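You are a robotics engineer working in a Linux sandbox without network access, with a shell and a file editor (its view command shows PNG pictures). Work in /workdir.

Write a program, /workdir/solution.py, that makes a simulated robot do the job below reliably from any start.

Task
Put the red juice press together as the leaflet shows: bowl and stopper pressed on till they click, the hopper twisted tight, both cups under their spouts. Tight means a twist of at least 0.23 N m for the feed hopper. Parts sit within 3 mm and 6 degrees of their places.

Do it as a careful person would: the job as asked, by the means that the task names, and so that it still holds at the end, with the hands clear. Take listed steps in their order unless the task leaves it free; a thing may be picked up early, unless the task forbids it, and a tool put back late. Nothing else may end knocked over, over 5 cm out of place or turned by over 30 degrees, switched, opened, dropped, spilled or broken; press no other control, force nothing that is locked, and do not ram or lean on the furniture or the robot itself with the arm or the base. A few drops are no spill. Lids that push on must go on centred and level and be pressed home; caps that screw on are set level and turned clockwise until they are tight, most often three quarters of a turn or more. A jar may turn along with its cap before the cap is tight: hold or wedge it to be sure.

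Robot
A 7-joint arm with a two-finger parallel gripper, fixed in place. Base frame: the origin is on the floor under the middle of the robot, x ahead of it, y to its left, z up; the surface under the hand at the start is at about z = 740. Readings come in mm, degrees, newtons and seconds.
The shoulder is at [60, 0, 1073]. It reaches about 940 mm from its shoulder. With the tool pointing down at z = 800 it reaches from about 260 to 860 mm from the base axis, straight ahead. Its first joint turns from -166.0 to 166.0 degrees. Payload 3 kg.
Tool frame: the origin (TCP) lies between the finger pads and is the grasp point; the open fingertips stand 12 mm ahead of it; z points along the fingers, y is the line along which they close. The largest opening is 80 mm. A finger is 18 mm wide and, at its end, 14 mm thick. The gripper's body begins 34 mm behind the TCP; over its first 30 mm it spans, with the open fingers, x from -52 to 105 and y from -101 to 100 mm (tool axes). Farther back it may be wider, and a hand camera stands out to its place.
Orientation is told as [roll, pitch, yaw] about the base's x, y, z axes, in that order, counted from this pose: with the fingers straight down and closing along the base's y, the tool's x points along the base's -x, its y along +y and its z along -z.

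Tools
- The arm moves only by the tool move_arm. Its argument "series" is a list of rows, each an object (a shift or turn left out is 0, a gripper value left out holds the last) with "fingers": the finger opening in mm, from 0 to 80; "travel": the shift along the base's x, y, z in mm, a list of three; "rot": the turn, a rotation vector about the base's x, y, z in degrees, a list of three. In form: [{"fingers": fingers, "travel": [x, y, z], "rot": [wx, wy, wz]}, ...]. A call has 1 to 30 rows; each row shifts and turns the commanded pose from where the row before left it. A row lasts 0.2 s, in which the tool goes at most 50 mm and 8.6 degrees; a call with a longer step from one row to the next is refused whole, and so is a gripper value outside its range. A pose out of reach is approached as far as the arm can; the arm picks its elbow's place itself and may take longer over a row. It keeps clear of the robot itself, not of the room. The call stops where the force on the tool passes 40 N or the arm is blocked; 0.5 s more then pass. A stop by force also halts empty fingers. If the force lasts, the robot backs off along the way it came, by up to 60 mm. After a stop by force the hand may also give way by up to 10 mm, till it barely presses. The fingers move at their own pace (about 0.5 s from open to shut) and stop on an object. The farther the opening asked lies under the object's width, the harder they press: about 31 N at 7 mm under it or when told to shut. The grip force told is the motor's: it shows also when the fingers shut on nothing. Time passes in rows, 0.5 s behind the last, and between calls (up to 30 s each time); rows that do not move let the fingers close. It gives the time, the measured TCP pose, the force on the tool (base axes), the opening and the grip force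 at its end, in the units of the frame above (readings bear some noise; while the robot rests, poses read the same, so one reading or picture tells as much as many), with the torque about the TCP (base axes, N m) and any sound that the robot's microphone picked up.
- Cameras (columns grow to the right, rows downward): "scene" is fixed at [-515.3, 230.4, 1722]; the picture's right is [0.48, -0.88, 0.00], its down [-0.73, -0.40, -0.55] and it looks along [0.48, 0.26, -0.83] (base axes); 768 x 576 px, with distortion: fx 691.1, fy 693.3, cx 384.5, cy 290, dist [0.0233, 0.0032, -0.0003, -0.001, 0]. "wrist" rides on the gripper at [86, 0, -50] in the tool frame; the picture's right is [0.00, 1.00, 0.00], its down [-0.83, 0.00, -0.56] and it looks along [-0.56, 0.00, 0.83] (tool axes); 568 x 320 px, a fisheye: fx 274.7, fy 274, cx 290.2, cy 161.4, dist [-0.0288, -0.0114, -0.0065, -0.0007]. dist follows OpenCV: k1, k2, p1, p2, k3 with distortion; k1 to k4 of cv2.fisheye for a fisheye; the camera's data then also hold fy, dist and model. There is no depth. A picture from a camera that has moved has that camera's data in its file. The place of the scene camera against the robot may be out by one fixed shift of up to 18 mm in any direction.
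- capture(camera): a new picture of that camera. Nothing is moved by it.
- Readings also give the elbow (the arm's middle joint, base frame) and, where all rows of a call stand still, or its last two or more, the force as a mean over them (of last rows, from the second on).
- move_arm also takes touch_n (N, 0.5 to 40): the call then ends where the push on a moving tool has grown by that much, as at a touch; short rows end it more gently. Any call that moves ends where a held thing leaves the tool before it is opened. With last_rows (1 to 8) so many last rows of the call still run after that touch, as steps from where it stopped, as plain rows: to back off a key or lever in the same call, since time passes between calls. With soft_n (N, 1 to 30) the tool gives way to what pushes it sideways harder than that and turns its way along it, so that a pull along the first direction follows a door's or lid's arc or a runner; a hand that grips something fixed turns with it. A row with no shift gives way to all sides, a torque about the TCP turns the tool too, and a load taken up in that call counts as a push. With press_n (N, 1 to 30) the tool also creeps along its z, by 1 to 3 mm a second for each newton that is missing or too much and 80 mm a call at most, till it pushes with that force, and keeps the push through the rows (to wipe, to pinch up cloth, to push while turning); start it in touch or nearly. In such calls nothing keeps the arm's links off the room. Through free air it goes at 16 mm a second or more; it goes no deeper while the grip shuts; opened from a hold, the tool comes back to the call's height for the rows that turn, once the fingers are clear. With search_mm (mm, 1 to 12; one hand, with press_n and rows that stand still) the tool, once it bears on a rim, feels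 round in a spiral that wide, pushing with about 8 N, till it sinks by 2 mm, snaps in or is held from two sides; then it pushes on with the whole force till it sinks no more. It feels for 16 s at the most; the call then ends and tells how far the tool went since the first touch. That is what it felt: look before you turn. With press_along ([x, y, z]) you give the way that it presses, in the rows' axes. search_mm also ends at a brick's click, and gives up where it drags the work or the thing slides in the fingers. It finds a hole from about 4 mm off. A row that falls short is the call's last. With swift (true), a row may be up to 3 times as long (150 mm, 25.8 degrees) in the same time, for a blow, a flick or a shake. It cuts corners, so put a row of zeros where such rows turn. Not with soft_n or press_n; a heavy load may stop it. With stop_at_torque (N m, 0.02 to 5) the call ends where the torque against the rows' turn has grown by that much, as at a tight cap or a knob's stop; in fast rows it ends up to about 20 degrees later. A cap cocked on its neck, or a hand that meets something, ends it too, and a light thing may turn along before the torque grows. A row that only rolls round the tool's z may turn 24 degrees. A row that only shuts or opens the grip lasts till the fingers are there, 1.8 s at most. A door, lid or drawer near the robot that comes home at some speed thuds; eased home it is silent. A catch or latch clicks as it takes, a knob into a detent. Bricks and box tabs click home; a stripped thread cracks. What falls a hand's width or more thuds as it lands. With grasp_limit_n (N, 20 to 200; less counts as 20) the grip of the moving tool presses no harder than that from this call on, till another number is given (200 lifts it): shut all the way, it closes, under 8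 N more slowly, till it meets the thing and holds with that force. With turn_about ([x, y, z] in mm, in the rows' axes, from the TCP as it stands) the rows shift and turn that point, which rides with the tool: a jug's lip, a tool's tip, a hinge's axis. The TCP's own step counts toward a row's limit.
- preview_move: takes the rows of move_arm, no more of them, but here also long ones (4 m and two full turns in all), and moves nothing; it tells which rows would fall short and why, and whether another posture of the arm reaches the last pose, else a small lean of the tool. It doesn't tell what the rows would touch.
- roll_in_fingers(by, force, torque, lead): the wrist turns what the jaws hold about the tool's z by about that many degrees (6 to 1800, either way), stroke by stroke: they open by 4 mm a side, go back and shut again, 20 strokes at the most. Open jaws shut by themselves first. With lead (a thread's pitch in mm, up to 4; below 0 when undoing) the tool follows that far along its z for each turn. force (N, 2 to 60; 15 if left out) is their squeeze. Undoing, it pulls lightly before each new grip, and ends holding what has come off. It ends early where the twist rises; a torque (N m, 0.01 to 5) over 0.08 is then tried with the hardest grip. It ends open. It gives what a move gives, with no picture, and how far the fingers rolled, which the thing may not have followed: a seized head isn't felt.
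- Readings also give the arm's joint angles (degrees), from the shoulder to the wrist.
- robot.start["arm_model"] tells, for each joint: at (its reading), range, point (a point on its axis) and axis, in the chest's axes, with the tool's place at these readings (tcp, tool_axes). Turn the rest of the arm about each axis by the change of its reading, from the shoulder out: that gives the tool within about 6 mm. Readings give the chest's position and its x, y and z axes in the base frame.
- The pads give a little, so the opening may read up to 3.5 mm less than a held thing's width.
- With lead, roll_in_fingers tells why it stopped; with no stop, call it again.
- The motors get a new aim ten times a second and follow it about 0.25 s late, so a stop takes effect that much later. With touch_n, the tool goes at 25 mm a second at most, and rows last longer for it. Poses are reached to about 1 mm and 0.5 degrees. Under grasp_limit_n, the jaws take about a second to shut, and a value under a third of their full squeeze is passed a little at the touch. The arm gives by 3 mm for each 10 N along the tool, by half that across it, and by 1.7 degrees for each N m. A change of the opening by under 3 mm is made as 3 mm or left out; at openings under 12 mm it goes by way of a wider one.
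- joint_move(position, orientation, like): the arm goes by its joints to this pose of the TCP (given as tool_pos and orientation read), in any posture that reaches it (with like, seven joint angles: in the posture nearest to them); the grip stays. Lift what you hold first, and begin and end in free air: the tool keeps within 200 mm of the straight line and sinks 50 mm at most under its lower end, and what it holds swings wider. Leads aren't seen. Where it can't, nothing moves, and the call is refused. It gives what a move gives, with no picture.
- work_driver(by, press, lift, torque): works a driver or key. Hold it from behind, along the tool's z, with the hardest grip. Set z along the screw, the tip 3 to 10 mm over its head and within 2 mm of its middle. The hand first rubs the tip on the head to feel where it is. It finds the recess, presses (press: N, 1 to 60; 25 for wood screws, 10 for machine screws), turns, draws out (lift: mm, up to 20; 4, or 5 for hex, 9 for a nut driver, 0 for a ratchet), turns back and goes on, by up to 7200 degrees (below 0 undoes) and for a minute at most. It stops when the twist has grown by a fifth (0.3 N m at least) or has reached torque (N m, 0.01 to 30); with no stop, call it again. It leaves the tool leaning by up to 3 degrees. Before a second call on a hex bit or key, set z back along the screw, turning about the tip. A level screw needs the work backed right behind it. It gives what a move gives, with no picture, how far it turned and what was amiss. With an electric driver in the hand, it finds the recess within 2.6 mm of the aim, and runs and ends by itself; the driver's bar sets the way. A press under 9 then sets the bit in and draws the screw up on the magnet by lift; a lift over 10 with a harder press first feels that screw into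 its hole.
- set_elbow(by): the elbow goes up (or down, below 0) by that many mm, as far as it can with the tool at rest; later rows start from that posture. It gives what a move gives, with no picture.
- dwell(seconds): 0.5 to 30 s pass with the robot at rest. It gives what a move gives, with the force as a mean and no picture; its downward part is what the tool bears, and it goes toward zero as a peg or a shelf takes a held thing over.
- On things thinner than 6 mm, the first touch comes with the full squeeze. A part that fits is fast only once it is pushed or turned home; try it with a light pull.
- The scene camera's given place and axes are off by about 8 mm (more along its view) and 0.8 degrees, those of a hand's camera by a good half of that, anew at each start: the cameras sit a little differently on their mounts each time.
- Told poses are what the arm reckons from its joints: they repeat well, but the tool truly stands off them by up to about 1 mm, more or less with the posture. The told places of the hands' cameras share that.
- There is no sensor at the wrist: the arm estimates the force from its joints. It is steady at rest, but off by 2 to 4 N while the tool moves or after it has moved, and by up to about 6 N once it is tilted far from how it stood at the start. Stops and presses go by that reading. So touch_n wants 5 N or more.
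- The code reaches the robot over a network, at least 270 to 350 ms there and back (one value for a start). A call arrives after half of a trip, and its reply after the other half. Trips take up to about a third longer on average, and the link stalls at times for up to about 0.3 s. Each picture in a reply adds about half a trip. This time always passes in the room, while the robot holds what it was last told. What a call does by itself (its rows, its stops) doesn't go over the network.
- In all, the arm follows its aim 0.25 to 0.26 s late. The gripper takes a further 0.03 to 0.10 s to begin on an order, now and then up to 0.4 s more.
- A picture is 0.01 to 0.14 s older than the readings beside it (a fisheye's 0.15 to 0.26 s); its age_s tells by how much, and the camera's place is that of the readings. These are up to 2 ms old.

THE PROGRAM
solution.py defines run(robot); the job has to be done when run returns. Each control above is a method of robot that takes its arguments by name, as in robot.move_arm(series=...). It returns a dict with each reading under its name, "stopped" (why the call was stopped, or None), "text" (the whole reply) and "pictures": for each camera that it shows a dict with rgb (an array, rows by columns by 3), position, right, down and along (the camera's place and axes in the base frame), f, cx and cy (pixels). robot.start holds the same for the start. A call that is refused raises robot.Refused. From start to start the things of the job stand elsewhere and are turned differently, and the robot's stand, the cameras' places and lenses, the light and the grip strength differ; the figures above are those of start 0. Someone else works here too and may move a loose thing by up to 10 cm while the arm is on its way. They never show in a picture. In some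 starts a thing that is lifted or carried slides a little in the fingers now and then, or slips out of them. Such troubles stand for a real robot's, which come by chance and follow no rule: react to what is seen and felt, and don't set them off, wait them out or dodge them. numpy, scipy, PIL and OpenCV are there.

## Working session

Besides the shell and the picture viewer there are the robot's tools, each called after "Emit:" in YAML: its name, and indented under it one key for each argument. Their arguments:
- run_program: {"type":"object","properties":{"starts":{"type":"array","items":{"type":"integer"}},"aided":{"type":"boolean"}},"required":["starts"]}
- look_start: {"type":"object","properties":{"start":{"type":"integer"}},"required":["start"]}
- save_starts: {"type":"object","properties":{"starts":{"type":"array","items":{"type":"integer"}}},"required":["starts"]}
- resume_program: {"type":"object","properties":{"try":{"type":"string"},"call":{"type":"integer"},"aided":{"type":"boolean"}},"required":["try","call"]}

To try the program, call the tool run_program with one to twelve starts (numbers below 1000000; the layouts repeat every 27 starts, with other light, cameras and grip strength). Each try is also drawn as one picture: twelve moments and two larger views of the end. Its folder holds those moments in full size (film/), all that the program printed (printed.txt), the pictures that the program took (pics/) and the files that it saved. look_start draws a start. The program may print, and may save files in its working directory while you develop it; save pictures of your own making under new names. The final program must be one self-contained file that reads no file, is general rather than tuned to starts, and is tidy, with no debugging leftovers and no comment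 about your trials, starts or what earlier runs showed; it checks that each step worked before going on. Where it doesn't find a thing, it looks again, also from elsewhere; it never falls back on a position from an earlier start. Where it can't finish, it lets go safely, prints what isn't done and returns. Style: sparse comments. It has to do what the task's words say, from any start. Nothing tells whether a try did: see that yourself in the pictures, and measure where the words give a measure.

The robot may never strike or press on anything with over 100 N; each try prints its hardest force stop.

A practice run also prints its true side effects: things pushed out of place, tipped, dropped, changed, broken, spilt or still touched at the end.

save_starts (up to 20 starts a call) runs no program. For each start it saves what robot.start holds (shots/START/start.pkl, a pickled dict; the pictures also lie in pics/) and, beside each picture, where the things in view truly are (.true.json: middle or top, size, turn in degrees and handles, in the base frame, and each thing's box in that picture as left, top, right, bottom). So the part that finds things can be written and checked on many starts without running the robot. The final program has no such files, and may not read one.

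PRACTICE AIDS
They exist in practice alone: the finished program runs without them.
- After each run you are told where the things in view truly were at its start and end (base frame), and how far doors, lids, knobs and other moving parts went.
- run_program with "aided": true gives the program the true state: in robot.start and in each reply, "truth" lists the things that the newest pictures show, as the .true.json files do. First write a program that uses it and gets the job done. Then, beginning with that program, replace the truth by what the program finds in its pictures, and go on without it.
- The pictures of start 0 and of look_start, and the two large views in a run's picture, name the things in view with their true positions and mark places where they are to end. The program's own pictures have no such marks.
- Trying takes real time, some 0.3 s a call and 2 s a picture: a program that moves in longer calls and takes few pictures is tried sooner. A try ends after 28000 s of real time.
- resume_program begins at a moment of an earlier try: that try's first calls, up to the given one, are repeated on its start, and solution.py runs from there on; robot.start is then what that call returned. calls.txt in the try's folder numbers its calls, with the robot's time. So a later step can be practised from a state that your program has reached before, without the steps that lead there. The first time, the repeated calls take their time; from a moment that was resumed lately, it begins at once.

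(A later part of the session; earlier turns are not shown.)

```bash
cd /workdir && sed -n 1,420p solution.py
```

```text
"""Assembles the slow juice press in the leaflet's order. Units: mm, degrees, newtons."""
from collections import Counter
from contextlib import contextmanager
from copy import copy
from functools import cached_property, lru_cache
from itertools import islice, product

import cv2
import numpy as np
from scipy.spatial import ConvexHull
from scipy.spatial.transform import Rotation

TABLE, BOARD = 740.0, 748.0
UP = np.array([0.0, 0.0, 1.0])
FINGERS_DOWN = np.diag([-1.0, 1.0, -1.0])

# The hand in tool axes, as boxes from corner to corner; a finger is measured from its pad.
CAMERA = np.array([[0, -0.8268, -0.5625, 86.2], [1, 0, 0, 0], [0, -0.5625, 0.8268, -49.3], [0, 0, 0, 1]])
FINGER = np.array([((-9, 0, -8), (9, 14, 12)), ((-10, 9, -20), (10, 20, -7)), ((-10.5, 10, -34), (10.5, 25, -20))], float)
PALM = np.array([((-21, -102, -45), (21, 102, -34)), ((-30, -104, -105), (30, 104, -45)), ((-52, -17, -105), (-30, 17, -45)),
                 ((72, -15, -105), (108, 15, -48)), ((30, -8, -110), (72, 8, -72)), ((-55, -88, -180), (55, 55, -105))], float)
# The forearm as balls, so far back from the wrist and so far out along its hinge.
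FOREARM, FOREARM_RADIUS = np.array([(0, 0), (0, 45), (0, 85), (70, 80), (140, 55), (210, 15), (290, 0)], float), 55


class Trouble(Exception):
    """A step did not work and has to be begun anew."""


# ---------------------------------------------------------------- geometry

def unit(v):
    return v / (np.linalg.norm(v, axis=-1, keepdims=True) + 1e-12)


def wrap(angle, middle=0.0):
    return (angle - middle + 180) % 360 - 180 + middle


def turn(vector):
    return Rotation.from_rotvec(np.array(vector, float), degrees=True).as_matrix()


def turn_of(matrix):
    return Rotation.from_matrix(matrix).as_rotvec(degrees=True)


def rz(angle):
    cosine, sine = np.cos(np.radians(angle)), np.sin(np.radians(angle))
    return np.array([[cosine, -sine, 0], [sine, cosine, 0], [0, 0, 1]])


def polar(radius, angle, z=0.0):
    return np.array([radius * np.cos(np.radians(angle)), radius * np.sin(np.radians(angle)), z])


def heading(v):
    return np.degrees(np.arctan2(v[..., 1], v[..., 0]))


def between(a, b):
    return np.degrees(np.arccos(np.clip((unit(a) * unit(b)).sum(-1), -1, 1)))


def swing(a, b):
    """The shortest turn that takes direction a to direction b."""
    return unit(np.cross(a, b)) * np.asarray(between(a, b))[..., None]


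def pose(place=(0, 0, 0), axes=np.eye(3)):
    T = np.eye(4)
    T[:3, :3], T[:3, 3] = axes, place
    return T


def shifted(T, by):
    return pose(T[:3, 3] + by, T[:3, :3])


def carry(T, points):
    return points @ T[..., :3, :3].swapaxes(-1, -2) + (T[:3, 3] if T.ndim == 2 else T[:, None, :3, 3])


def backed(T, by):
    """The tool pose drawn back along its fingers."""
    return T @ pose((0, 0, -by))


def turned(T, angle, about):
    """The pose turned round the upright through a point."""
    return pose(about, rz(angle)) @ pose(-about) @ T


def apart(a, b):
    return np.linalg.norm(a - b, axis=-1)


def tool_axes(yaw, lean=0.0):
    """Fingers down, tipped by lean towards the heading yaw; the camera trails behind."""
    return rz(yaw) @ turn([0, -lean, 0]) @ FINGERS_DOWN


def yaw_and_swing(axes):
    tip = swing(-UP, axes[..., 2])
    return heading(-np.einsum('...ji,...j->...i', turn(tip), axes[..., 0])), tip


inverse = np.linalg.inv


# ---------------------------------------------------------------- shapes

class Shape:
    """A body of lathes (outline in r and z, axis place) and boxes (middle, half size, turn), with a rib's crest."""

    def __init__(self, lathes=(), boxes=(), paint=(), rib=None, clear=False, step=2.5):
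        self.lathes = [(np.array(outline, float), np.array([*at, 0.0])) for outline, at in lathes]
        self.boxes = [(np.array(middle, float), np.array(half, float), turn(by)) for middle, half, by in boxes]
        self.clear, self.step, self.fields, self.cones, self.known = clear, step, [], [], {}
        edges, skin = [], []
        for outline, at in self.lathes:
            inside = np.zeros((760, 400), np.uint8)
            cv2.fillPoly(inside, [np.int32((np.where(outline[:, :1] > 0, outline, outline - [5, 0]) + [0, 30]) * 32)], 1, shift=3)
            self.fields.append((cv2.distanceTransform(1 - inside, cv2.DIST_L2, 5) - cv2.distanceTransform(inside, cv2.DIST_L2, 5)) / 4)
            for before, here, after in zip(np.roll(outline, 1, 0), outline, np.roll(outline, -1, 0)):
                if here[0] > 0 and between(here - before, after - here) > 28:
                    points = circle(*here, step)
                    edges.append(np.c_[at + points, unit(np.cross(UP, points))])
                if after[1] > here[1] + 1 and min(here[0], after[0]) > 0:
                    self.cones.append((*here, *after, at))
                skin += [at + circle(r, z, 7) for r, z in np.linspace(here, after, 2 + int(np.hypot(*(after - here)) / 9))[1:]]
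        for middle, half, R in self.boxes:
            for axis in range(3):
                for signs in ((1, 1), (1, -1), (-1, 1), (-1, -1)):
                    along = np.arange(1.5 - half[axis], half[axis] - 1, step)
                    points = np.roll(np.c_[along, np.tile(signs * np.roll(half, -axis)[1:], (len(along), 1))], axis, 1)
                    edges.append(np.c_[middle + points @ R.T, np.tile(R[:, axis], (len(along), 1))])
            skin.append(middle + box_skin(-half, half, max(8, step)) @ R.T)
        if rib is not None:
            edges.append(np.c_[rib, unit(np.gradient(rib, axis=0))])
            skin.append(rib[::3])
        self.is_round = not self.boxes and rib is None
        self.edges, self.skin = np.vstack(edges), np.vstack(skin)
        self.spots = np.vstack([np.c_[points, np.tile(colour, (len(points), 1))] for colour, points in paint])
        self.middle = np.array([0, 0, (self.skin[:, 2].min() + self.skin[:, 2].max()) / 2])
        self.size = np.linalg.norm(self.skin - self.middle, axis=1).max()
        foot = np.hypot(*self.skin[self.skin[:, 2] < self.skin[:, 2].min() + 0.1, :2].T).max()
        self.least_tilt = 0.65 * np.degrees(np.arcsin((BOARD - TABLE) / (2 * foot)))
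        self.safe_tilt = 0.48 * np.degrees(np.arctan2(foot, self.middle[2]))

    def distance(self, points, opaque=False):
        """Signed distance to the surface."""
        nearest = np.full(points.shape[:-1], 1e3)
        for (_, at), field in list(zip(self.lathes, self.fields))[int(opaque and self.clear):]:
            r, z = np.hypot(points[..., 0] - at[0], points[..., 1] - at[1]) * 4, (points[..., 2] + 30) * 4
            column, row = np.minimum(r, 399), np.clip(z, 0, 759)
            value = field[(row + 0.5).astype(int), (column + 0.5).astype(int)] + np.hypot(r - column, z - row) / 5
            nearest = np.minimum(nearest, value)
        for middle, half, R in self.boxes:
            out = np.abs((points - middle) @ R) - half
            nearest = np.minimum(nearest, np.linalg.norm(np.maximum(out, 0), axis=-1) + np.minimum(out.max(-1), 0))
        return nearest

    def hides(self, points, eye):
        steps = np.r_[0.8:12:1.2, 12:min(2 * self.size, 140):2.5]
        return (self.distance(points[:, None] + unit(eye - points)[:, None] * steps[:, None], True) < -0.45).any(1)

    def outline(self, eye, every=1):
        """Points and tangents of the edges and silhouettes that are seen from eye."""
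        edges = [self.edges]
        for r0, z0, r1, z1, at in self.cones:
            e = eye - at
            cosine = (r0 + (r1 - r0) * (e[2] - z0) / (z1 - z0)) / (np.hypot(e[0], e[1]) + 1e-9)
            if abs(cosine) < 1:
                count = int(np.hypot(r1 - r0, z1 - z0) / self.step) + 1
                for angle in heading(e) + np.degrees(np.arccos(cosine)) * np.array([-1, 1]):
                    low, high = polar(r0, angle, z0), polar(r1, angle, z1)
                    points = at + low + (np.arange(count)[:, None] + 0.5) / count * (high - low)
                    edges.append(np.c_[points, np.tile(unit(high - low), (count, 1))])
        edges = np.vstack(edges)[::every]
        edges = edges[~self.hides(edges[:, :3], eye)]
        return edges[:, :3], edges[:, 3:]

    def template(self, eye, thinning):
        """A thinned outline and the coloured spots in sight, kept for like viewpoints."""
        side = heading(eye) if self.is_round else 0.0
        key = (round(between(eye - self.middle, UP) / 6), round(np.log(np.linalg.norm(eye - self.middle)) * 4),
               0 if self.is_round else round(heading(eye) / 10))
            seen_from = eye @ rz(side)
            spots = self.spots[~self.hides(self.spots[:, :3], seen_from)]
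            self.known[key] = *self.outline(seen_from, max(2, len(self.edges) // 200)), spots[:, :3], spots[:, 3:]
        points, tangents, spots, colours = (a[::thinning] for a in self.known[key])
        R = rz(side).T
        return points @ R, tangents @ R, spots @ R, colours

    def resting(self, tilt, towards, yaw=0.0):
        """The pose with its middle over the origin and its lowest point at zero height."""
        R = turn(polar(tilt, towards + 90)) @ rz(yaw)
        return pose(-(R @ self.middle) * [1, 1, 0] - UP * (self.skin @ R[2]).min(), R)


def circle(radius, z, step):
    angles = np.linspace(0, 2 * np.pi, int(max(12, 2 * np.pi * radius / step)), endpoint=False)
    return np.c_[radius * np.cos(angles), radius * np.sin(angles), z + 0 * angles]


def box_skin(low, high, step):
    ticks = [np.linspace(a, b, 2 + int((b - a) / step)) for a, b in zip(low, high)]
    points = np.stack(np.meshgrid(*ticks), -1).reshape(-1, 3)
    return points[((points == low) | (points == high)).any(1)]


def lathe(*outline, at=(0, 0)):
    return outline, at


def ring(inner, outer, low, high, at=(0, 0)):
    return lathe((outer, low), (outer, high), (inner, high), (inner, low), at=at)


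def bands(*rings, at=(0, 0)):
    return np.vstack([circle(r, z, max(r / 2, 1)) for r, z in rings]) + [*at, 0]


def helix(radii, low, high, turns):
    share = np.linspace(0, 1, 170)
    return polar(np.interp(share, np.linspace(0, 1, len(radii)), radii), 360 * turns * share, low + (high - low) * share).T


def spoke(radius, angle, z, half):
    return polar(radius, angle, z), half, (0, 0, angle)


def finger_skin(box, opening, side, step):
    return (box_skin(*box, step) + [0, opening / 2, 0]) * [1, side, 1]


@lru_cache
def hand_skin(opening, step=5):
    fingers = [finger_skin(box, opening, side, step) for box in FINGER for side in (-1, 1)]
    return np.float32(np.vstack(fingers + [box_skin(*box, 3 * step) for box in PALM]))

# Colours are log red/green, log blue/green and log brightness.
RED, GREEN, LIME = (0.9, -0.1, -0.82), (-0.42, -0.62, -0.65), (-0.36, -0.3, -0.33)
BROWN, DARK_BROWN, SMOKE = (0.24, -0.16, -1.0), (0.18, -0.12, -1.25), (-0.08, 0.01, -0.4)
WHITE, PALE, SHADED, GREY, BLACK = (-0.01, 0, -0.05), (0, -0.02, -0.3), (0.01, -0.04, -0.62), (-0.01, 0.01, -0.92), (-0.02, 0.03, -1.3)
GREEN_RING, GREY_RING, SOCKET = (-68, -82), (68, -82), polar(80, -130)[:2]
CUP = lathe((0, 0), (25.7, 0), (28.9, 72), (25.5, 72), (22.7, 3.2), (0, 3.2))
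BOWL_WALL = lathe((11.5, 0), (56, 0), (56, 81.7), (52.3, 81.7), (52.3, 4.2), (11.5, 4.2))

MOTOR = Shape([lathe((0, 8), (67, 8), (63, 70), (55.5, 98), (0, 98)),
               lathe((0, 98), (11, 98), (11, 100), (5.5, 100), (5.5, 128), (0, 128)),
               ring(27, 31.8, 14, 19, GREEN_RING), ring(27, 31.8, 14, 19, GREY_RING)],
              [((0, -27, 5), (111.6, 99.6, 3), (0, 0, 0))],
              [(RED, bands((65, 40), (59.5, 84))), (GREEN, bands((29.4, 19), at=GREEN_RING)),
               (GREY, bands((29.4, 19), at=GREY_RING))])
LEAFLET = Shape(boxes=[((0, -14, 133), (210, 1, 151), (-28, 0, 0))], step=8,
                paint=[(WHITE, np.array([(x, 0.53 * z - 87, z) for x in (-204, 204) for z in range(15, 260, 20)], float))])
JUICE_CUP = Shape([CUP], paint=[(LIME, bands((26.5, 18), (27.7, 52)))], clear=True)
PULP_CUP = Shape([CUP], paint=[(GREY, bands((26.5, 18), (27.7, 52), (24.7, 52), (12, 0)))])
PLAIN_BOWL = Shape([BOWL_WALL], paint=[(SMOKE, bands((55.5, 45), (55.5, 70)))], clear=True)
BOWL = Shape([BOWL_WALL, ring(6.5, 9.2, 16, 25, SOCKET)],
             [spoke(74.5, -130, 9.2, (19, 10.2, 6.5)), spoke(74.3, -50, 10, (18.5, 10.5, 6.2))],
             [(SMOKE, bands((55.5, 45))),
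              (GREEN, np.vstack([bands((7.5, 25), at=SOCKET), [polar(r, -130, z) for r in (62, 67, 89) for z in (3, 16)]]))],
             clear=True)
CAGE = Shape([ring(46.5, 51.1, 57.7, 68), ring(46.5, 51.1, 0, 6.4)], paint=[(WHITE, bands((48.6, 68), (48.6, 6), (48.6, 0), (51, 63)))])
STRAINER = Shape([lathe((13, 0), (32.5, 0), (43.5, 64.5), (45.2, 64.5), (45.2, 74), (38.5, 74), (38.5, 64), (30.5, 7.5), (13, 7.5))],
                 paint=[(BROWN, bands((42, 74), (45.2, 69), (22, 7), (22, 0))), (PALE, bands((35.8, 20), (39.9, 45)))])
AUGER_PAINT = [(DARK_BROWN, bands((27.5, 22), (23.5, 38), (16, 50.5), (14, 0))), (SHADED, bands((6.6, 64), (2, 71.5)))]
PLAIN_AUGER = Shape([lathe((0, 0), (23, 0), (28.5, 10), (29, 28), (21.5, 47), (12, 55), (6.6, 56), (6.6, 71), (0, 72))], paint=AUGER_PAINT)
AUGER = Shape([lathe((0, 0), (23.5, 0), (25, 8), (25, 28), (21.7, 38), (17, 48), (11.5, 54), (6.6, 56), (6.6, 70.5), (0, 72))],
              paint=AUGER_PAINT, rib=helix((28.6, 28.7, 30, 26.8, 23), 7.2, 48.2, 2.5))
HOPPER = Shape([lathe((60, 0), (60, 14), (24.5, 13.6), (25, 67.5), (28.5, 74), (24.5, 74), (20.5, 66), (20.5, 9), (56, 9), (56, 0))],
               paint=[(BLACK, bands((50, 14), (35, 14), (24.2, 40), (20, 50), (40, 9)))])
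PUSHER = Shape([lathe((0, 0), (18, 0), (19.5, 2.5), (19.5, 58.2), (29.5, 58.2), (29.5, 61), (13.6, 61), (14, 76.8), (11, 80), (0, 80))],
               paint=[(PALE, bands((22, 61), (7, 80))), (SHADED, bands((19.5, 15), (19.5, 40)))])
STOPPER = Shape([lathe((0, 0), (4.8, 0), (6.1, 7.6), (8.7, 7.6), (9.4, 19.8), (7.2, 22), (0, 22))],
                paint=[(RED, bands((3, 22), (9.1, 14), (5.4, 3.5), (2, 0)))], step=1.0)


# ---------------------------------------------------------------- vision

class View:
    """A wrist picture. The mount holds the camera's true offset, as a shift and a turn in its own axes."""

    def __init__(self, picture, mount, tool, opening):
        self.lens, self.mount, self.opening = picture, mount, opening
        told = pose(picture['position'], np.array([picture['right'], picture['down'], picture['along']]).T)
        told = 0.6 * told + 0.4 * tool @ CAMERA
        u, _, v = np.linalg.svd(told[:3, :3].T)
        self.told_axes, self.told_place = u @ v, told[:3, 3]
        self.tool = pose(self.told_place, self.told_axes.T) @ inverse(CAMERA)
        smooth = cv2.GaussianBlur(picture['rgb'].astype(np.float32), (0, 0), 0.7)
        self.gx, self.gy = (cv2.Scharr(np.log(smooth + 25), -1, *order) / 32 for order in ((1, 0), (0, 1)))
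        red, green, blue = cv2.split(np.log(smooth + 12))
        light = (red + green + blue) / 3
        self.colour = cv2.merge([red - green - 0.13, blue - green + 0.16, light - np.percentile(light[40:240, 60:500], 85)])
        self.mask_fingers()

    def mask_fingers(self):
        height, width = self.colour.shape[:2]
        self.free, self.maps = np.zeros((height, width), np.uint8), {}
        cv2.circle(self.free, (width // 2, height // 2), int(0.48 * width), 1, -1)
        self.free[[0, 1, -2, -1]] = 0
        for side, box in product((-1, 1), FINGER):
            self.mask(carry(self.tool, finger_skin(box, self.opening, side, 50)))

    def mask(self, points):
        hull = cv2.convexHull(np.int32(np.round(self.project(points))))
        cv2.fillConvexPoly(self.free, hull, 0)
        cv2.polylines(self.free, [hull], True, 0, 3)
        self.maps = {}

    @property
    def place(self):
        return self.told_place + self.mount[:3] @ self.told_axes

    @property
    def axes(self):
        return cv2.Rodrigues(np.radians(self.mount[3:]))[0].T @ self.told_axes

    def pixel(self, q):
        lens, k = self.lens, self.lens['dist']
        r = np.hypot(q[..., 0], q[..., 1]) + 1e-9
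        t = np.minimum(np.arctan2(r, q[..., 2]), 1.4)
        scale = t * np.polyval([k[3], k[2], k[1], k[0], 1], t * t) / r
        return q[..., :2] * scale[..., None] * [lens['f'], lens['fy']] + [lens['cx'], lens['cy']]

    def project(self, points):
        return self.pixel((points - self.place) @ self.axes.T)

    def slopes(self, points):
        """Camera coordinates, pixels, and how the pixels change with the camera coordinates."""
        q = (points - self.place) @ self.axes.T
        uv = self.pixel(q)
        return q, uv, np.stack([self.pixel(q + 0.1 * e) - uv for e in np.eye(3)], -1) * 10

    @staticmethod
    def sample(image, uv):
        uv = uv.astype(np.float32).reshape(-1, uv.shape[-2], 2)
        return cv2.remap(image, uv[..., 0], uv[..., 1], cv2.INTER_LINEAR)

    def edge_maps(self, slack):
        """Edge strength over its surroundings, in per cent, for eight directions and spread by slack pixels."""
        if slack not in self.maps:
            layers = []
            for angle in np.arange(8) * np.pi / 8:
                across, along = (np.sqrt(((self.gx * np.cos(a) + self.gy * np.sin(a)) ** 2).mean(2)) for a in (angle, angle + np.pi / 2))
                strength = np.float32(np.maximum(across - along, 0) ** 2)
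                strength = cv2.dilate(strength / (strength + 0.018 ** 2), np.ones((2 * slack - 1,) * 2))
                layers.append(cv2.GaussianBlur(strength, (0, 0), 0.6 * slack) - 0.7 * cv2.blur(strength, (27, 27)))
            self.maps[slack] = np.int8(np.rint(100 * np.float32(layers) * self.free))
        return self.maps[slack]


def likeness(seen, colours):
    tolerance = [0.06, 0.06, 0.4] + 0.3 * np.hypot(colours[:, :1], colours[:, 1:2])
    miss = (seen - np.float32(colours)) / np.float32(tolerance)
    return np.exp(-0.5 * np.einsum('...i,...i->...', miss, miss))


def scan(shape, T, shifts, views, slack, most=5):
    """How well the shape matches, in edges and colour, at the pose T moved by each of the shifts."""
    sums, middle = np.zeros((4, len(shifts))), carry(T, shape.middle)
    for view in nearest_views(views, middle, most):
        points, tangents, spots, colours = shape.template(carry(inverse(T), view.place), 1 + (slack > 2))
        q, uv, D = view.slopes(carry(T, np.vstack([points, spots, shape.middle])))
        slide = np.float32(shifts @ view.axes.T)
        moved = np.float32(uv - uv[-1])[:-1] + (slide @ np.float32(D - D[-1])[:-1].reshape(-1, 3).T).reshape(len(shifts), -1, 2)
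        moved = np.int32(moved + np.float32(view.pixel(q[-1] + slide) + 0.5)[:, None])
        height, width = view.free.shape
        cell = np.clip(moved[..., 1], 0, height - 1) * width + np.clip(moved[..., 0], 0, width - 1)
        n, free, weight = len(points), view.free.take(cell), 300 / np.linalg.norm(q[-1])
        along = np.einsum('nij,nj->ni', D[:n], tangents @ T[:3, :3].T @ view.axes.T)
        layer = np.int32(np.rint(heading(along) / 22.5 + 4)) % 8
        sums[0] += weight / 100 * view.edge_maps(slack).take(cell[:, :n] + layer * height * width).mean(1)
        sums[1] += weight * free[:, :n].mean(1)
        if len(spots):
            sums[2] += weight * (likeness(view.colour.reshape(-1, 3).take(cell[:, n:], 0), colours) * free[:, n:]).mean(1)
            sums[3] += weight * free[:, n:].mean(1)
    return np.maximum(sums[0], 0) / (sums[1] + 0.3) * (0.1 + sums[2] / (sums[3] + 0.3))


def nearest_views(views, point, most):
    costs = []
    for view in views:
        q = view.axes @ (point - view.place)
        off = np.abs(view.pixel(q) - [view.lens['cx'], view.lens['cy']]) / [290, 185]
        costs.append(np.linalg.norm(q) * (1 + off.max() ** 4) if off.max() < 1 else np.inf)
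    return [views[i] for i in np.argsort(costs)[:most] if np.isfinite(costs[i])]


def best_match(shape, poses, shifts, views, slack):
    scores = np.array([scan(shape, T, shifts, views, slack) for T in poses])
    which, where = np.unravel_index(scores.argmax(), scores.shape)
    return scores[which, where], shifted(poses[which], shifts[where])


def match(shape, T, views):
    return scan(shape, T, np.zeros((1, 3)), views, 2)[0]


def grid(reach, step):
    ticks = np.arange(-int(reach / step), int(reach / step) + 1) * step
    return np.stack(np.meshgrid(ticks, ticks, [0.0]), -1).reshape(-1, 3)


def edge_profiles(view, shape, T, about, frame, reach):
    """Edge candidates across each outline point, and how the point moves with the pose and the mount."""
    points, tangents = shape.outline(carry(inverse(T), view.place))
    points = carry(T, points)
    q, uv, D = view.slopes(points)
    normal = unit(np.einsum('nij,nj->ni', D, tangents @ T[:3, :3].T @ view.axes.T)[:, ::-1] * [1, -1])
    seen = view.sample(view.free, uv)[0] > 0
    if seen.sum() < 8:
        return None
    points, q, uv, D, normal = (a[seen] for a in (points, q, uv, D, normal))
    g = np.einsum('ni,nij->nj', normal, D)
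```

Emit:
run_program:
  starts: [309,310,311,312,313,314,315,316,317]

```text
start 309: the program ran to its end; ended at 819 s after 471 calls; force stops 0; side effects: none; picture: runs/070_start309/film.png
truly, at the start (base frame, mm): juicer motor middle [537.0, 553.0, 804.0], turned -43.0 degrees; juice cup middle [222.0, 543.0, 784.0], turned 143.0 degrees; pulp cup middle [597.0, 259.0, 784.0], turned -140.0 degrees; wiper cage middle [189.0, 718.0, 782.0], turned -45.0 degrees; strainer basket middle [699.0, 164.0, 785.0], turned -140.0 degrees; auger middle [589.0, 376.0, 784.0], turned -133.0 degrees; pusher middle [674.0, 450.0, 788.0], turned 137.0 degrees; juicing bowl middle [333.0, 809.0, 789.0], turned -6.0 degrees; feed hopper middle [830.0, 368.0, 785.0], turned 163.0 degrees; spout stopper middle [75.0, 788.0, 751.0], turned -6.0 degrees
truly, at the end (base frame, mm): juicer motor middle [536.0, 553.0, 804.0], turned -43.0 degrees; juice cup middle [449.0, 560.0, 788.0], turned 146.0 degrees; pulp cup middle [549.0, 466.0, 788.0], turned 75.0 degrees; pusher middle [555.0, 573.0, 968.0], turned 122.0 degrees; juicing bowl middle [547.0, 564.0, 879.0], turned -43.0 degrees; feed hopper middle [555.0, 573.0, 949.0], turned -152.0 degrees; spout stopper middle [476.0, 562.0, 868.0], turned -164.0 degrees
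The juice press is assembled.

start 310: the program ran to its end; ended at 831 s after 486 calls; force stops 0; side effects: none; picture: runs/070_start310/film.png
truly, at the start (base frame, mm): juicer motor middle [453.0, 539.0, 804.0], turned -48.0 degrees; juice cup middle [182.0, 551.0, 784.0], turned 142.0 degrees; pulp cup middle [434.0, 262.0, 784.0], turned -171.0 degrees; wiper cage middle [96.0, 756.0, 782.0], turned -107.0 degrees; strainer basket middle [585.0, 219.0, 785.0], turned 95.0 degrees; auger middle [555.0, 343.0, 784.0], turned -45.0 degrees; pusher middle [638.0, 403.0, 788.0], turned -109.0 degrees; juicing bowl middle [313.0, 799.0, 789.0], turned -126.0 degrees; feed hopper middle [802.0, 314.0, 783.0], turned -103.0 degrees; spout stopper middle [371.0, 698.0, 759.0], turned -147.0 degrees; white draining board middle [622.0, 304.0, 744.0], turned -45.0 degrees
truly, at the end (base frame, mm): juicer motor middle [453.0, 539.0, 804.0], turned -48.0 degrees; juice cup middle [367.0, 553.0, 788.0], turned -102.0 degrees; pulp cup middle [459.0, 453.0, 788.0], turned 24.0 degrees; pusher middle [473.0, 558.0, 968.0], turned 148.0 degrees; juicing bowl middle [464.0, 550.0, 879.0], turned -48.0 degrees; feed hopper middle [473.0, 558.0, 949.0], turned 8.0 degrees; spout stopper middle [393.0, 554.0, 868.0], turned -120.0 degrees; juicer leaflet middle [517.0, 882.0, 873.0], turned -46.0 degrees
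The juice press is assembled.

start 311: the program ran to its end; ended at 893 s after 508 calls; force stops 0; side effects: none; picture: runs/070_start311/film.png
truly, at the start (base frame, mm): juicer motor middle [462.0, 499.0, 804.0], turned -138.0 degrees; juice cup middle [237.0, 506.0, 784.0], turned 102.0 degrees; pulp cup middle [474.0, 246.0, 784.0], turned -141.0 degrees; wiper cage middle [143.0, 653.0, 782.0], turned -180.0 degrees; strainer basket middle [622.0, 192.0, 785.0], turned 164.0 degrees; auger middle [550.0, 348.0, 784.0], turned 46.0 degrees; pusher middle [654.0, 395.0, 788.0], turned -42.0 degrees; juicing bowl middle [247.0, 808.0, 789.0], turned -56.0 degrees; feed hopper middle [804.0, 273.0, 785.0], turned 58.0 degrees; spout stopper middle [319.0, 677.0, 759.0], turned 42.0 degrees
truly, at the end (base frame, mm): juicer motor middle [392.0, 431.0, 804.0], turned -142.0 degrees; juice cup middle [413.0, 516.0, 788.0], turned -165.0 degrees; pulp cup middle [306.0, 433.0, 788.0], turned -93.0 degrees; pusher middle [410.0, 411.0, 968.0], turned 117.0 degrees; juicing bowl middle [402.0, 419.0, 879.0], turned -142.0 degrees; feed hopper middle [409.0, 410.0, 949.0], turned 177.0 degrees; spout stopper middle [412.0, 490.0, 868.0], turned -107.0 degrees
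The juice press is assembled.

start 312: the program ran to its end; ended at 838 s after 484 calls; force stops 0; side effects: none; picture: runs/070_start312/film.png
truly, at the start (base frame, mm): juicer motor middle [320.0, 550.0, 804.0], turned -46.0 degrees; juice cup middle [-18.0, 649.0, 784.0], turned 39.0 degrees; pulp cup middle [535.0, 461.0, 784.0], turned 44.0 degrees; wiper cage middle [-65.0, 778.0, 782.0], turned -125.0 degrees; strainer basket middle [540.0, 133.0, 782.0], turned -139.0 degrees; auger middle [477.0, 228.0, 784.0], turned -13.0 degrees; pusher middle [491.0, 398.0, 788.0], turned 39.0 degrees; juicing bowl middle [182.0, 772.0, 789.0], turned 17.0 degrees; feed hopper middle [615.0, 259.0, 785.0], turned 43.0 degrees; spout stopper middle [40.0, 612.0, 759.0], turned -28.0 degrees; white draining board middle [481.0, 304.0, 744.0], turned -45.0 degrees
truly, at the end (base frame, mm): juicer motor middle [320.0, 550.0, 804.0], turned -46.0 degrees; juice cup middle [232.0, 561.0, 788.0], turned -119.0 degrees; pulp cup middle [327.0, 463.0, 788.0], turned 77.0 degrees; pusher middle [339.0, 569.0, 968.0], turned 14.0 degrees; juicing bowl middle [331.0, 560.0, 879.0], turned -46.0 degrees; feed hopper middle [339.0, 568.0, 949.0], turned 84.0 degrees; spout stopper middle [259.0, 562.0, 868.0], turned 96.0 degrees
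juice cup: it has moved
The juice press is assembled.

start 313: the program ran to its end; ended at 851 s after 523 calls; force stops 0; side effects: none; picture: runs/070_start313/film.png
truly, at the start (base frame, mm): juicer motor middle [406.0, 442.0, 804.0], turned -46.0 degrees; juice cup middle [124.0, 428.0, 781.0], turned -79.0 degrees; pulp cup middle [405.0, 134.0, 781.0], turned -15.0 degrees; wiper cage middle [71.0, 617.0, 782.0], turned -131.0 degrees; strainer basket middle [621.0, 97.0, 785.0], turned 172.0 degrees; auger middle [493.0, 264.0, 784.0], turned -113.0 degrees; pusher middle [620.0, 313.0, 788.0], turned 88.0 degrees; juicing bowl middle [208.0, 754.0, 789.0], turned -151.0 degrees; feed hopper middle [788.0, 233.0, 783.0], turned 149.0 degrees; spout stopper middle [317.0, 618.0, 759.0], turned -149.0 degrees
truly, at the end (base frame, mm): juicer motor middle [406.0, 442.0, 804.0], turned -46.0 degrees; juice cup middle [318.0, 452.0, 788.0], turned -53.0 degrees; pulp cup middle [414.0, 355.0, 788.0], turned -89.0 degrees; pusher middle [425.0, 460.0, 968.0], turned 6.0 degrees; juicing bowl middle [416.0, 453.0, 879.0], turned -46.0 degrees; feed hopper middle [425.0, 461.0, 949.0], turned 112.0 degrees; spout stopper middle [345.0, 455.0, 868.0], turned -176.0 degrees
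strainer: it has moved
stopper: it slipped out of the fingers
The juice press is assembled.

start 314: the program ran to its end; ended at 1222 s after 689 calls; force stops 0; side effects: none; picture: runs/070_start314/film.png
truly, at the start (base frame, mm): juicer motor middle [476.0, -371.0, 804.0], turned 136.0 degrees; juice cup middle [514.0, -168.0, 784.0], turned -49.0 degrees; pulp cup middle [222.0, -373.0, 781.0], turned -57.0 degrees; wiper cage middle [727.0, -10.0, 781.0], turned 174.0 degrees; strainer basket middle [151.0, -651.0, 785.0], turned -157.0 degrees; auger middle [264.0, -476.0, 784.0], turned -3.0 degrees; pusher middle [400.0, -587.0, 788.0], turned -71.0 degrees; juicing bowl middle [816.0, -209.0, 789.0], turned -122.0 degrees; feed hopper middle [330.0, -757.0, 785.0], turned 27.0 degrees; spout stopper middle [668.0, -377.0, 751.0], turned -163.0 degrees; teal draining board middle [689.0, -173.0, 744.0], turned -128.0 degrees
truly, at the end (base frame, mm): juicer motor middle [476.0, -371.0, 804.0], turned 136.0 degrees; juice cup middle [563.0, -379.0, 788.0], turned -20.0 degrees; pulp cup middle [465.0, -285.0, 788.0], turned 66.0 degrees; pusher middle [457.0, -391.0, 968.0], turned 170.0 degrees; juicing bowl middle [465.0, -382.0, 879.0], turned 136.0 degrees; feed hopper middle [457.0, -391.0, 949.0], turned -46.0 degrees; spout stopper middle [537.0, -382.0, 868.0], turned -87.0 degrees
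stopper: the grasp did not take
stopper: the grasp did not take
stopper: the grasp did not take
The juice press is assembled.

start 315: the program ran to its end; ended at 762 s after 443 calls; force stops 0; side effects: none; picture: runs/070_start315/film.png
truly, at the start (base frame, mm): juicer motor middle [404.0, 503.0, 804.0], turned 24.0 degrees; juice cup middle [58.0, 625.0, 784.0], turned 69.0 degrees; pulp cup middle [538.0, 160.0, 782.0], turned 78.0 degrees; wiper cage middle [64.0, 784.0, 782.0], turned 150.0 degrees; strainer basket middle [685.0, 277.0, 785.0], turned 169.0 degrees; auger middle [610.0, 361.0, 784.0], turned -131.0 degrees; pusher middle [670.0, 434.0, 788.0], turned -101.0 degrees; juicing bowl middle [286.0, 769.0, 789.0], turned 147.0 degrees; feed hopper middle [818.0, 348.0, 785.0], turned -50.0 degrees; spout stopper middle [157.0, 737.0, 759.0], turned -97.0 degrees
truly, at the end (base frame, mm): juicer motor middle [404.0, 503.0, 804.0], turned 24.0 degrees; juice cup middle [365.0, 425.0, 788.0], turned 31.0 degrees; pulp cup middle [489.0, 481.0, 788.0], turned 10.0 degrees; pusher middle [394.0, 527.0, 968.0], turned -146.0 degrees; juicing bowl middle [398.0, 517.0, 879.0], turned 24.0 degrees; feed hopper middle [393.0, 527.0, 949.0], turned 67.0 degrees; spout stopper middle [372.0, 450.0, 868.0], turned -154.0 degrees
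The juice press is assembled.

start 316: the program ran to its end; ended at 806 s after 464 calls; force stops 0; side effects: none; picture: runs/070_start316/film.png
truly, at the start (base frame, mm): juicer motor middle [426.0, 535.0, 804.0], turned -37.0 degrees; juice cup middle [69.0, 563.0, 784.0], turned 127.0 degrees; pulp cup middle [377.0, 235.0, 782.0], turned 7.0 degrees; wiper cage middle [4.0, 736.0, 781.0], turned -67.0 degrees; strainer basket middle [619.0, 185.0, 785.0], turned 121.0 degrees; auger middle [519.0, 347.0, 784.0], turned 88.0 degrees; pusher middle [622.0, 423.0, 788.0], turned 95.0 degrees; juicing bowl middle [257.0, 692.0, 789.0], turned 137.0 degrees; feed hopper middle [724.0, 278.0, 785.0], turned 44.0 degrees; spout stopper middle [170.0, 643.0, 759.0], turned -13.0 degrees
truly, at the end (base frame, mm): juicer motor middle [426.0, 535.0, 804.0], turned -37.0 degrees; juice cup middle [338.0, 532.0, 788.0], turned -70.0 degrees; pulp cup middle [448.0, 450.0, 788.0], turned -87.0 degrees; pusher middle [442.0, 557.0, 968.0], turned 61.0 degrees; juicing bowl middle [435.0, 548.0, 879.0], turned -37.0 degrees; feed hopper middle [442.0, 557.0, 949.0], turned 56.0 degrees; spout stopper middle [364.0, 539.0, 868.0], turned -162.0 degrees
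The juice press is assembled.

start 317: the program ran to its end; ended at 808 s after 480 calls; force stops 0; side effects: none; picture: runs/070_start317/film.png
truly, at the start (base frame, mm): juicer motor middle [404.0, 505.0, 804.0], turned -40.0 degrees; juice cup middle [25.0, 590.0, 784.0], turned -123.0 degrees; pulp cup middle [362.0, 210.0, 784.0], turned -99.0 degrees; wiper cage middle [-39.0, 697.0, 780.0], turned -26.0 degrees; strainer basket middle [583.0, 79.0, 785.0], turned 19.0 degrees; auger middle [446.0, 281.0, 784.0], turned 100.0 degrees; pusher middle [551.0, 417.0, 788.0], turned 133.0 degrees; juicing bowl middle [212.0, 712.0, 789.0], turned 61.0 degrees; feed hopper middle [711.0, 205.0, 785.0], turned -121.0 degrees; spout stopper middle [156.0, 612.0, 759.0], turned 47.0 degrees; white draining board middle [552.0, 233.0, 744.0], turned -43.0 degrees
truly, at the end (base frame, mm): juicer motor middle [404.0, 505.0, 804.0], turned -40.0 degrees; juice cup middle [316.0, 507.0, 788.0], turned 61.0 degrees; pulp cup middle [420.0, 420.0, 788.0], turned -172.0 degrees; pusher middle [422.0, 526.0, 968.0], turned 94.0 degrees; juicing bowl middle [414.0, 517.0, 879.0], turned -40.0 degrees; feed hopper middle [421.0, 526.0, 949.0], turned -139.0 degrees; spout stopper middle [343.0, 512.0, 868.0], turned 50.0 degrees
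The juice press is assembled.
```

View /workdir/runs/070_start311/film.png

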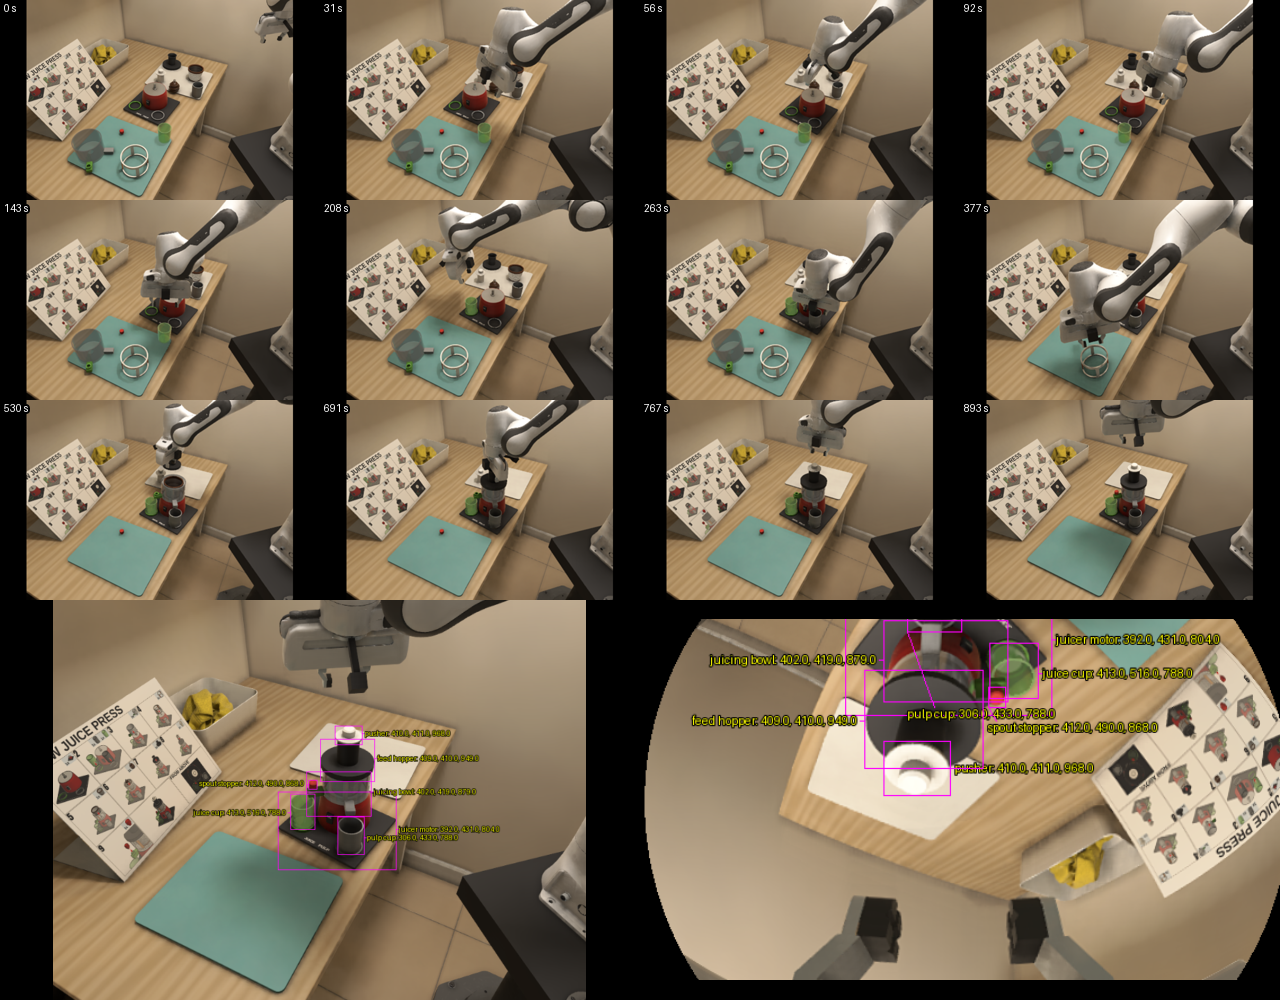

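View /workdir/runs/070_start314/film.png

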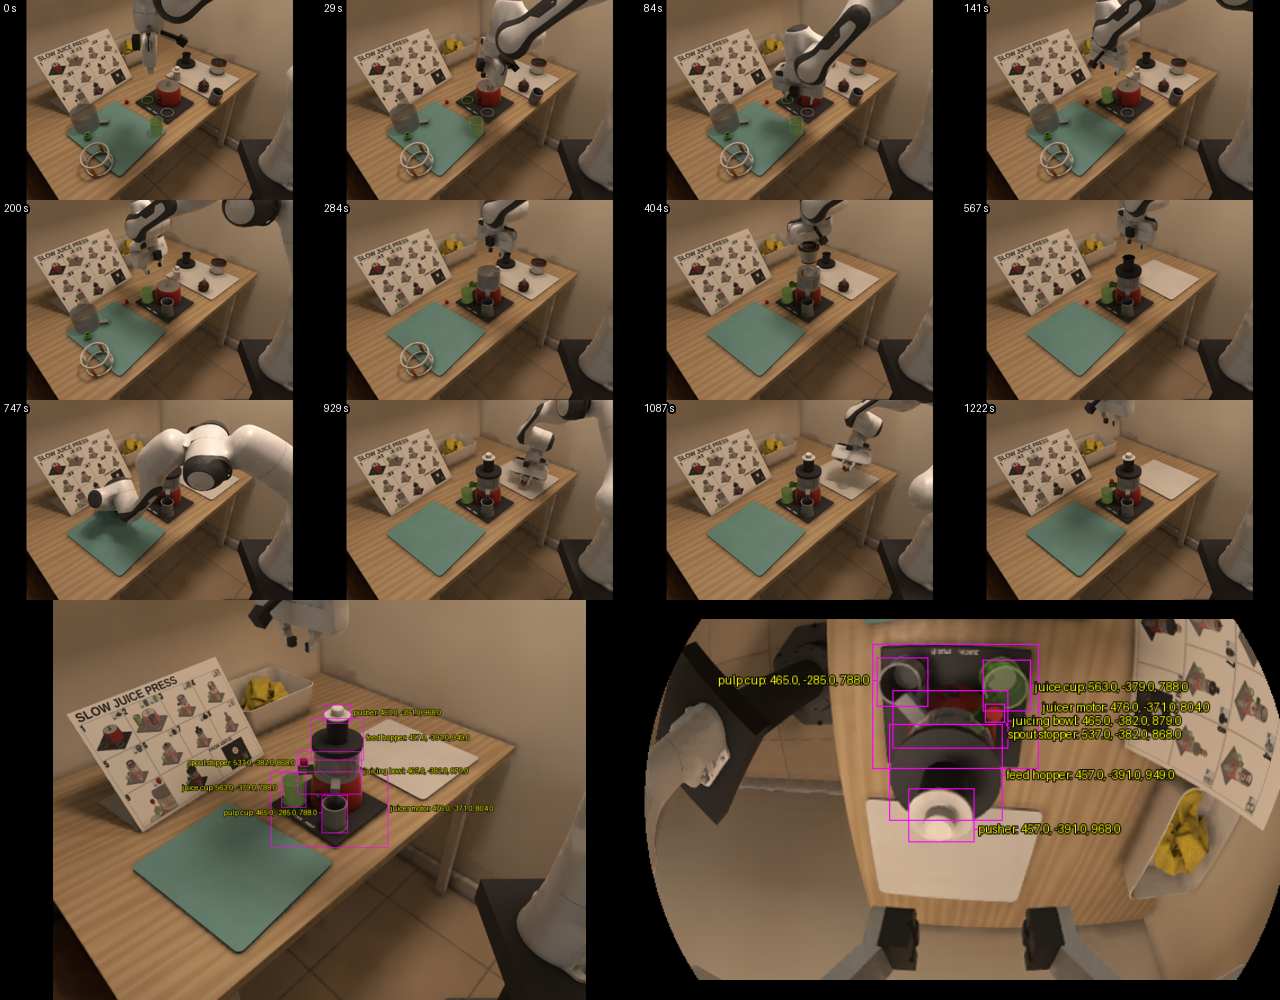

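```bash
cd /workdir && ls runs/070_start311 runs/070_start311/film && head -30 runs/070_start311/calls.txt | cut -c1-200
```

```text
runs/070_start311:
calls.txt
film
film.png
pics
printed.txt
solution.py

runs/070_start311/film:
00_0s.png
01_31s.png
02_56s.png
03_92s.png
04_143s.png
05_208s.png
06_263s.png
07_377s.png
08_530s.png
09_691s.png
10_767s.png
11_893s.png
1 0.2 s capture
2 1.0 s preview_move
3 6.0 s move_arm
4 6.3 s capture
5 7.0 s preview_move
6 9.6 s move_arm
7 9.9 s capture
8 10.6 s preview_move
9 13.1 s move_arm
10 13.4 s capture
11 15.2 s preview_move
12 19.1 s move_arm
13 19.4 s capture
14 20.1 s preview_move
15 21.7 s move_arm
16 22.1 s capture
17 22.7 s preview_move
18 24.3 s move_arm
19 24.7 s capture
20 25.4 s preview_move
21 31.2 s move_arm
22 31.5 s capture
23 32.2 s preview_move
24 34.0 s move_arm
25 34.3 s capture
26 35.0 s preview_move
27 36.6 s move_arm
28 38.4 s set_elbow
29 38.8 s capture
30 43.6 s preview_move
```

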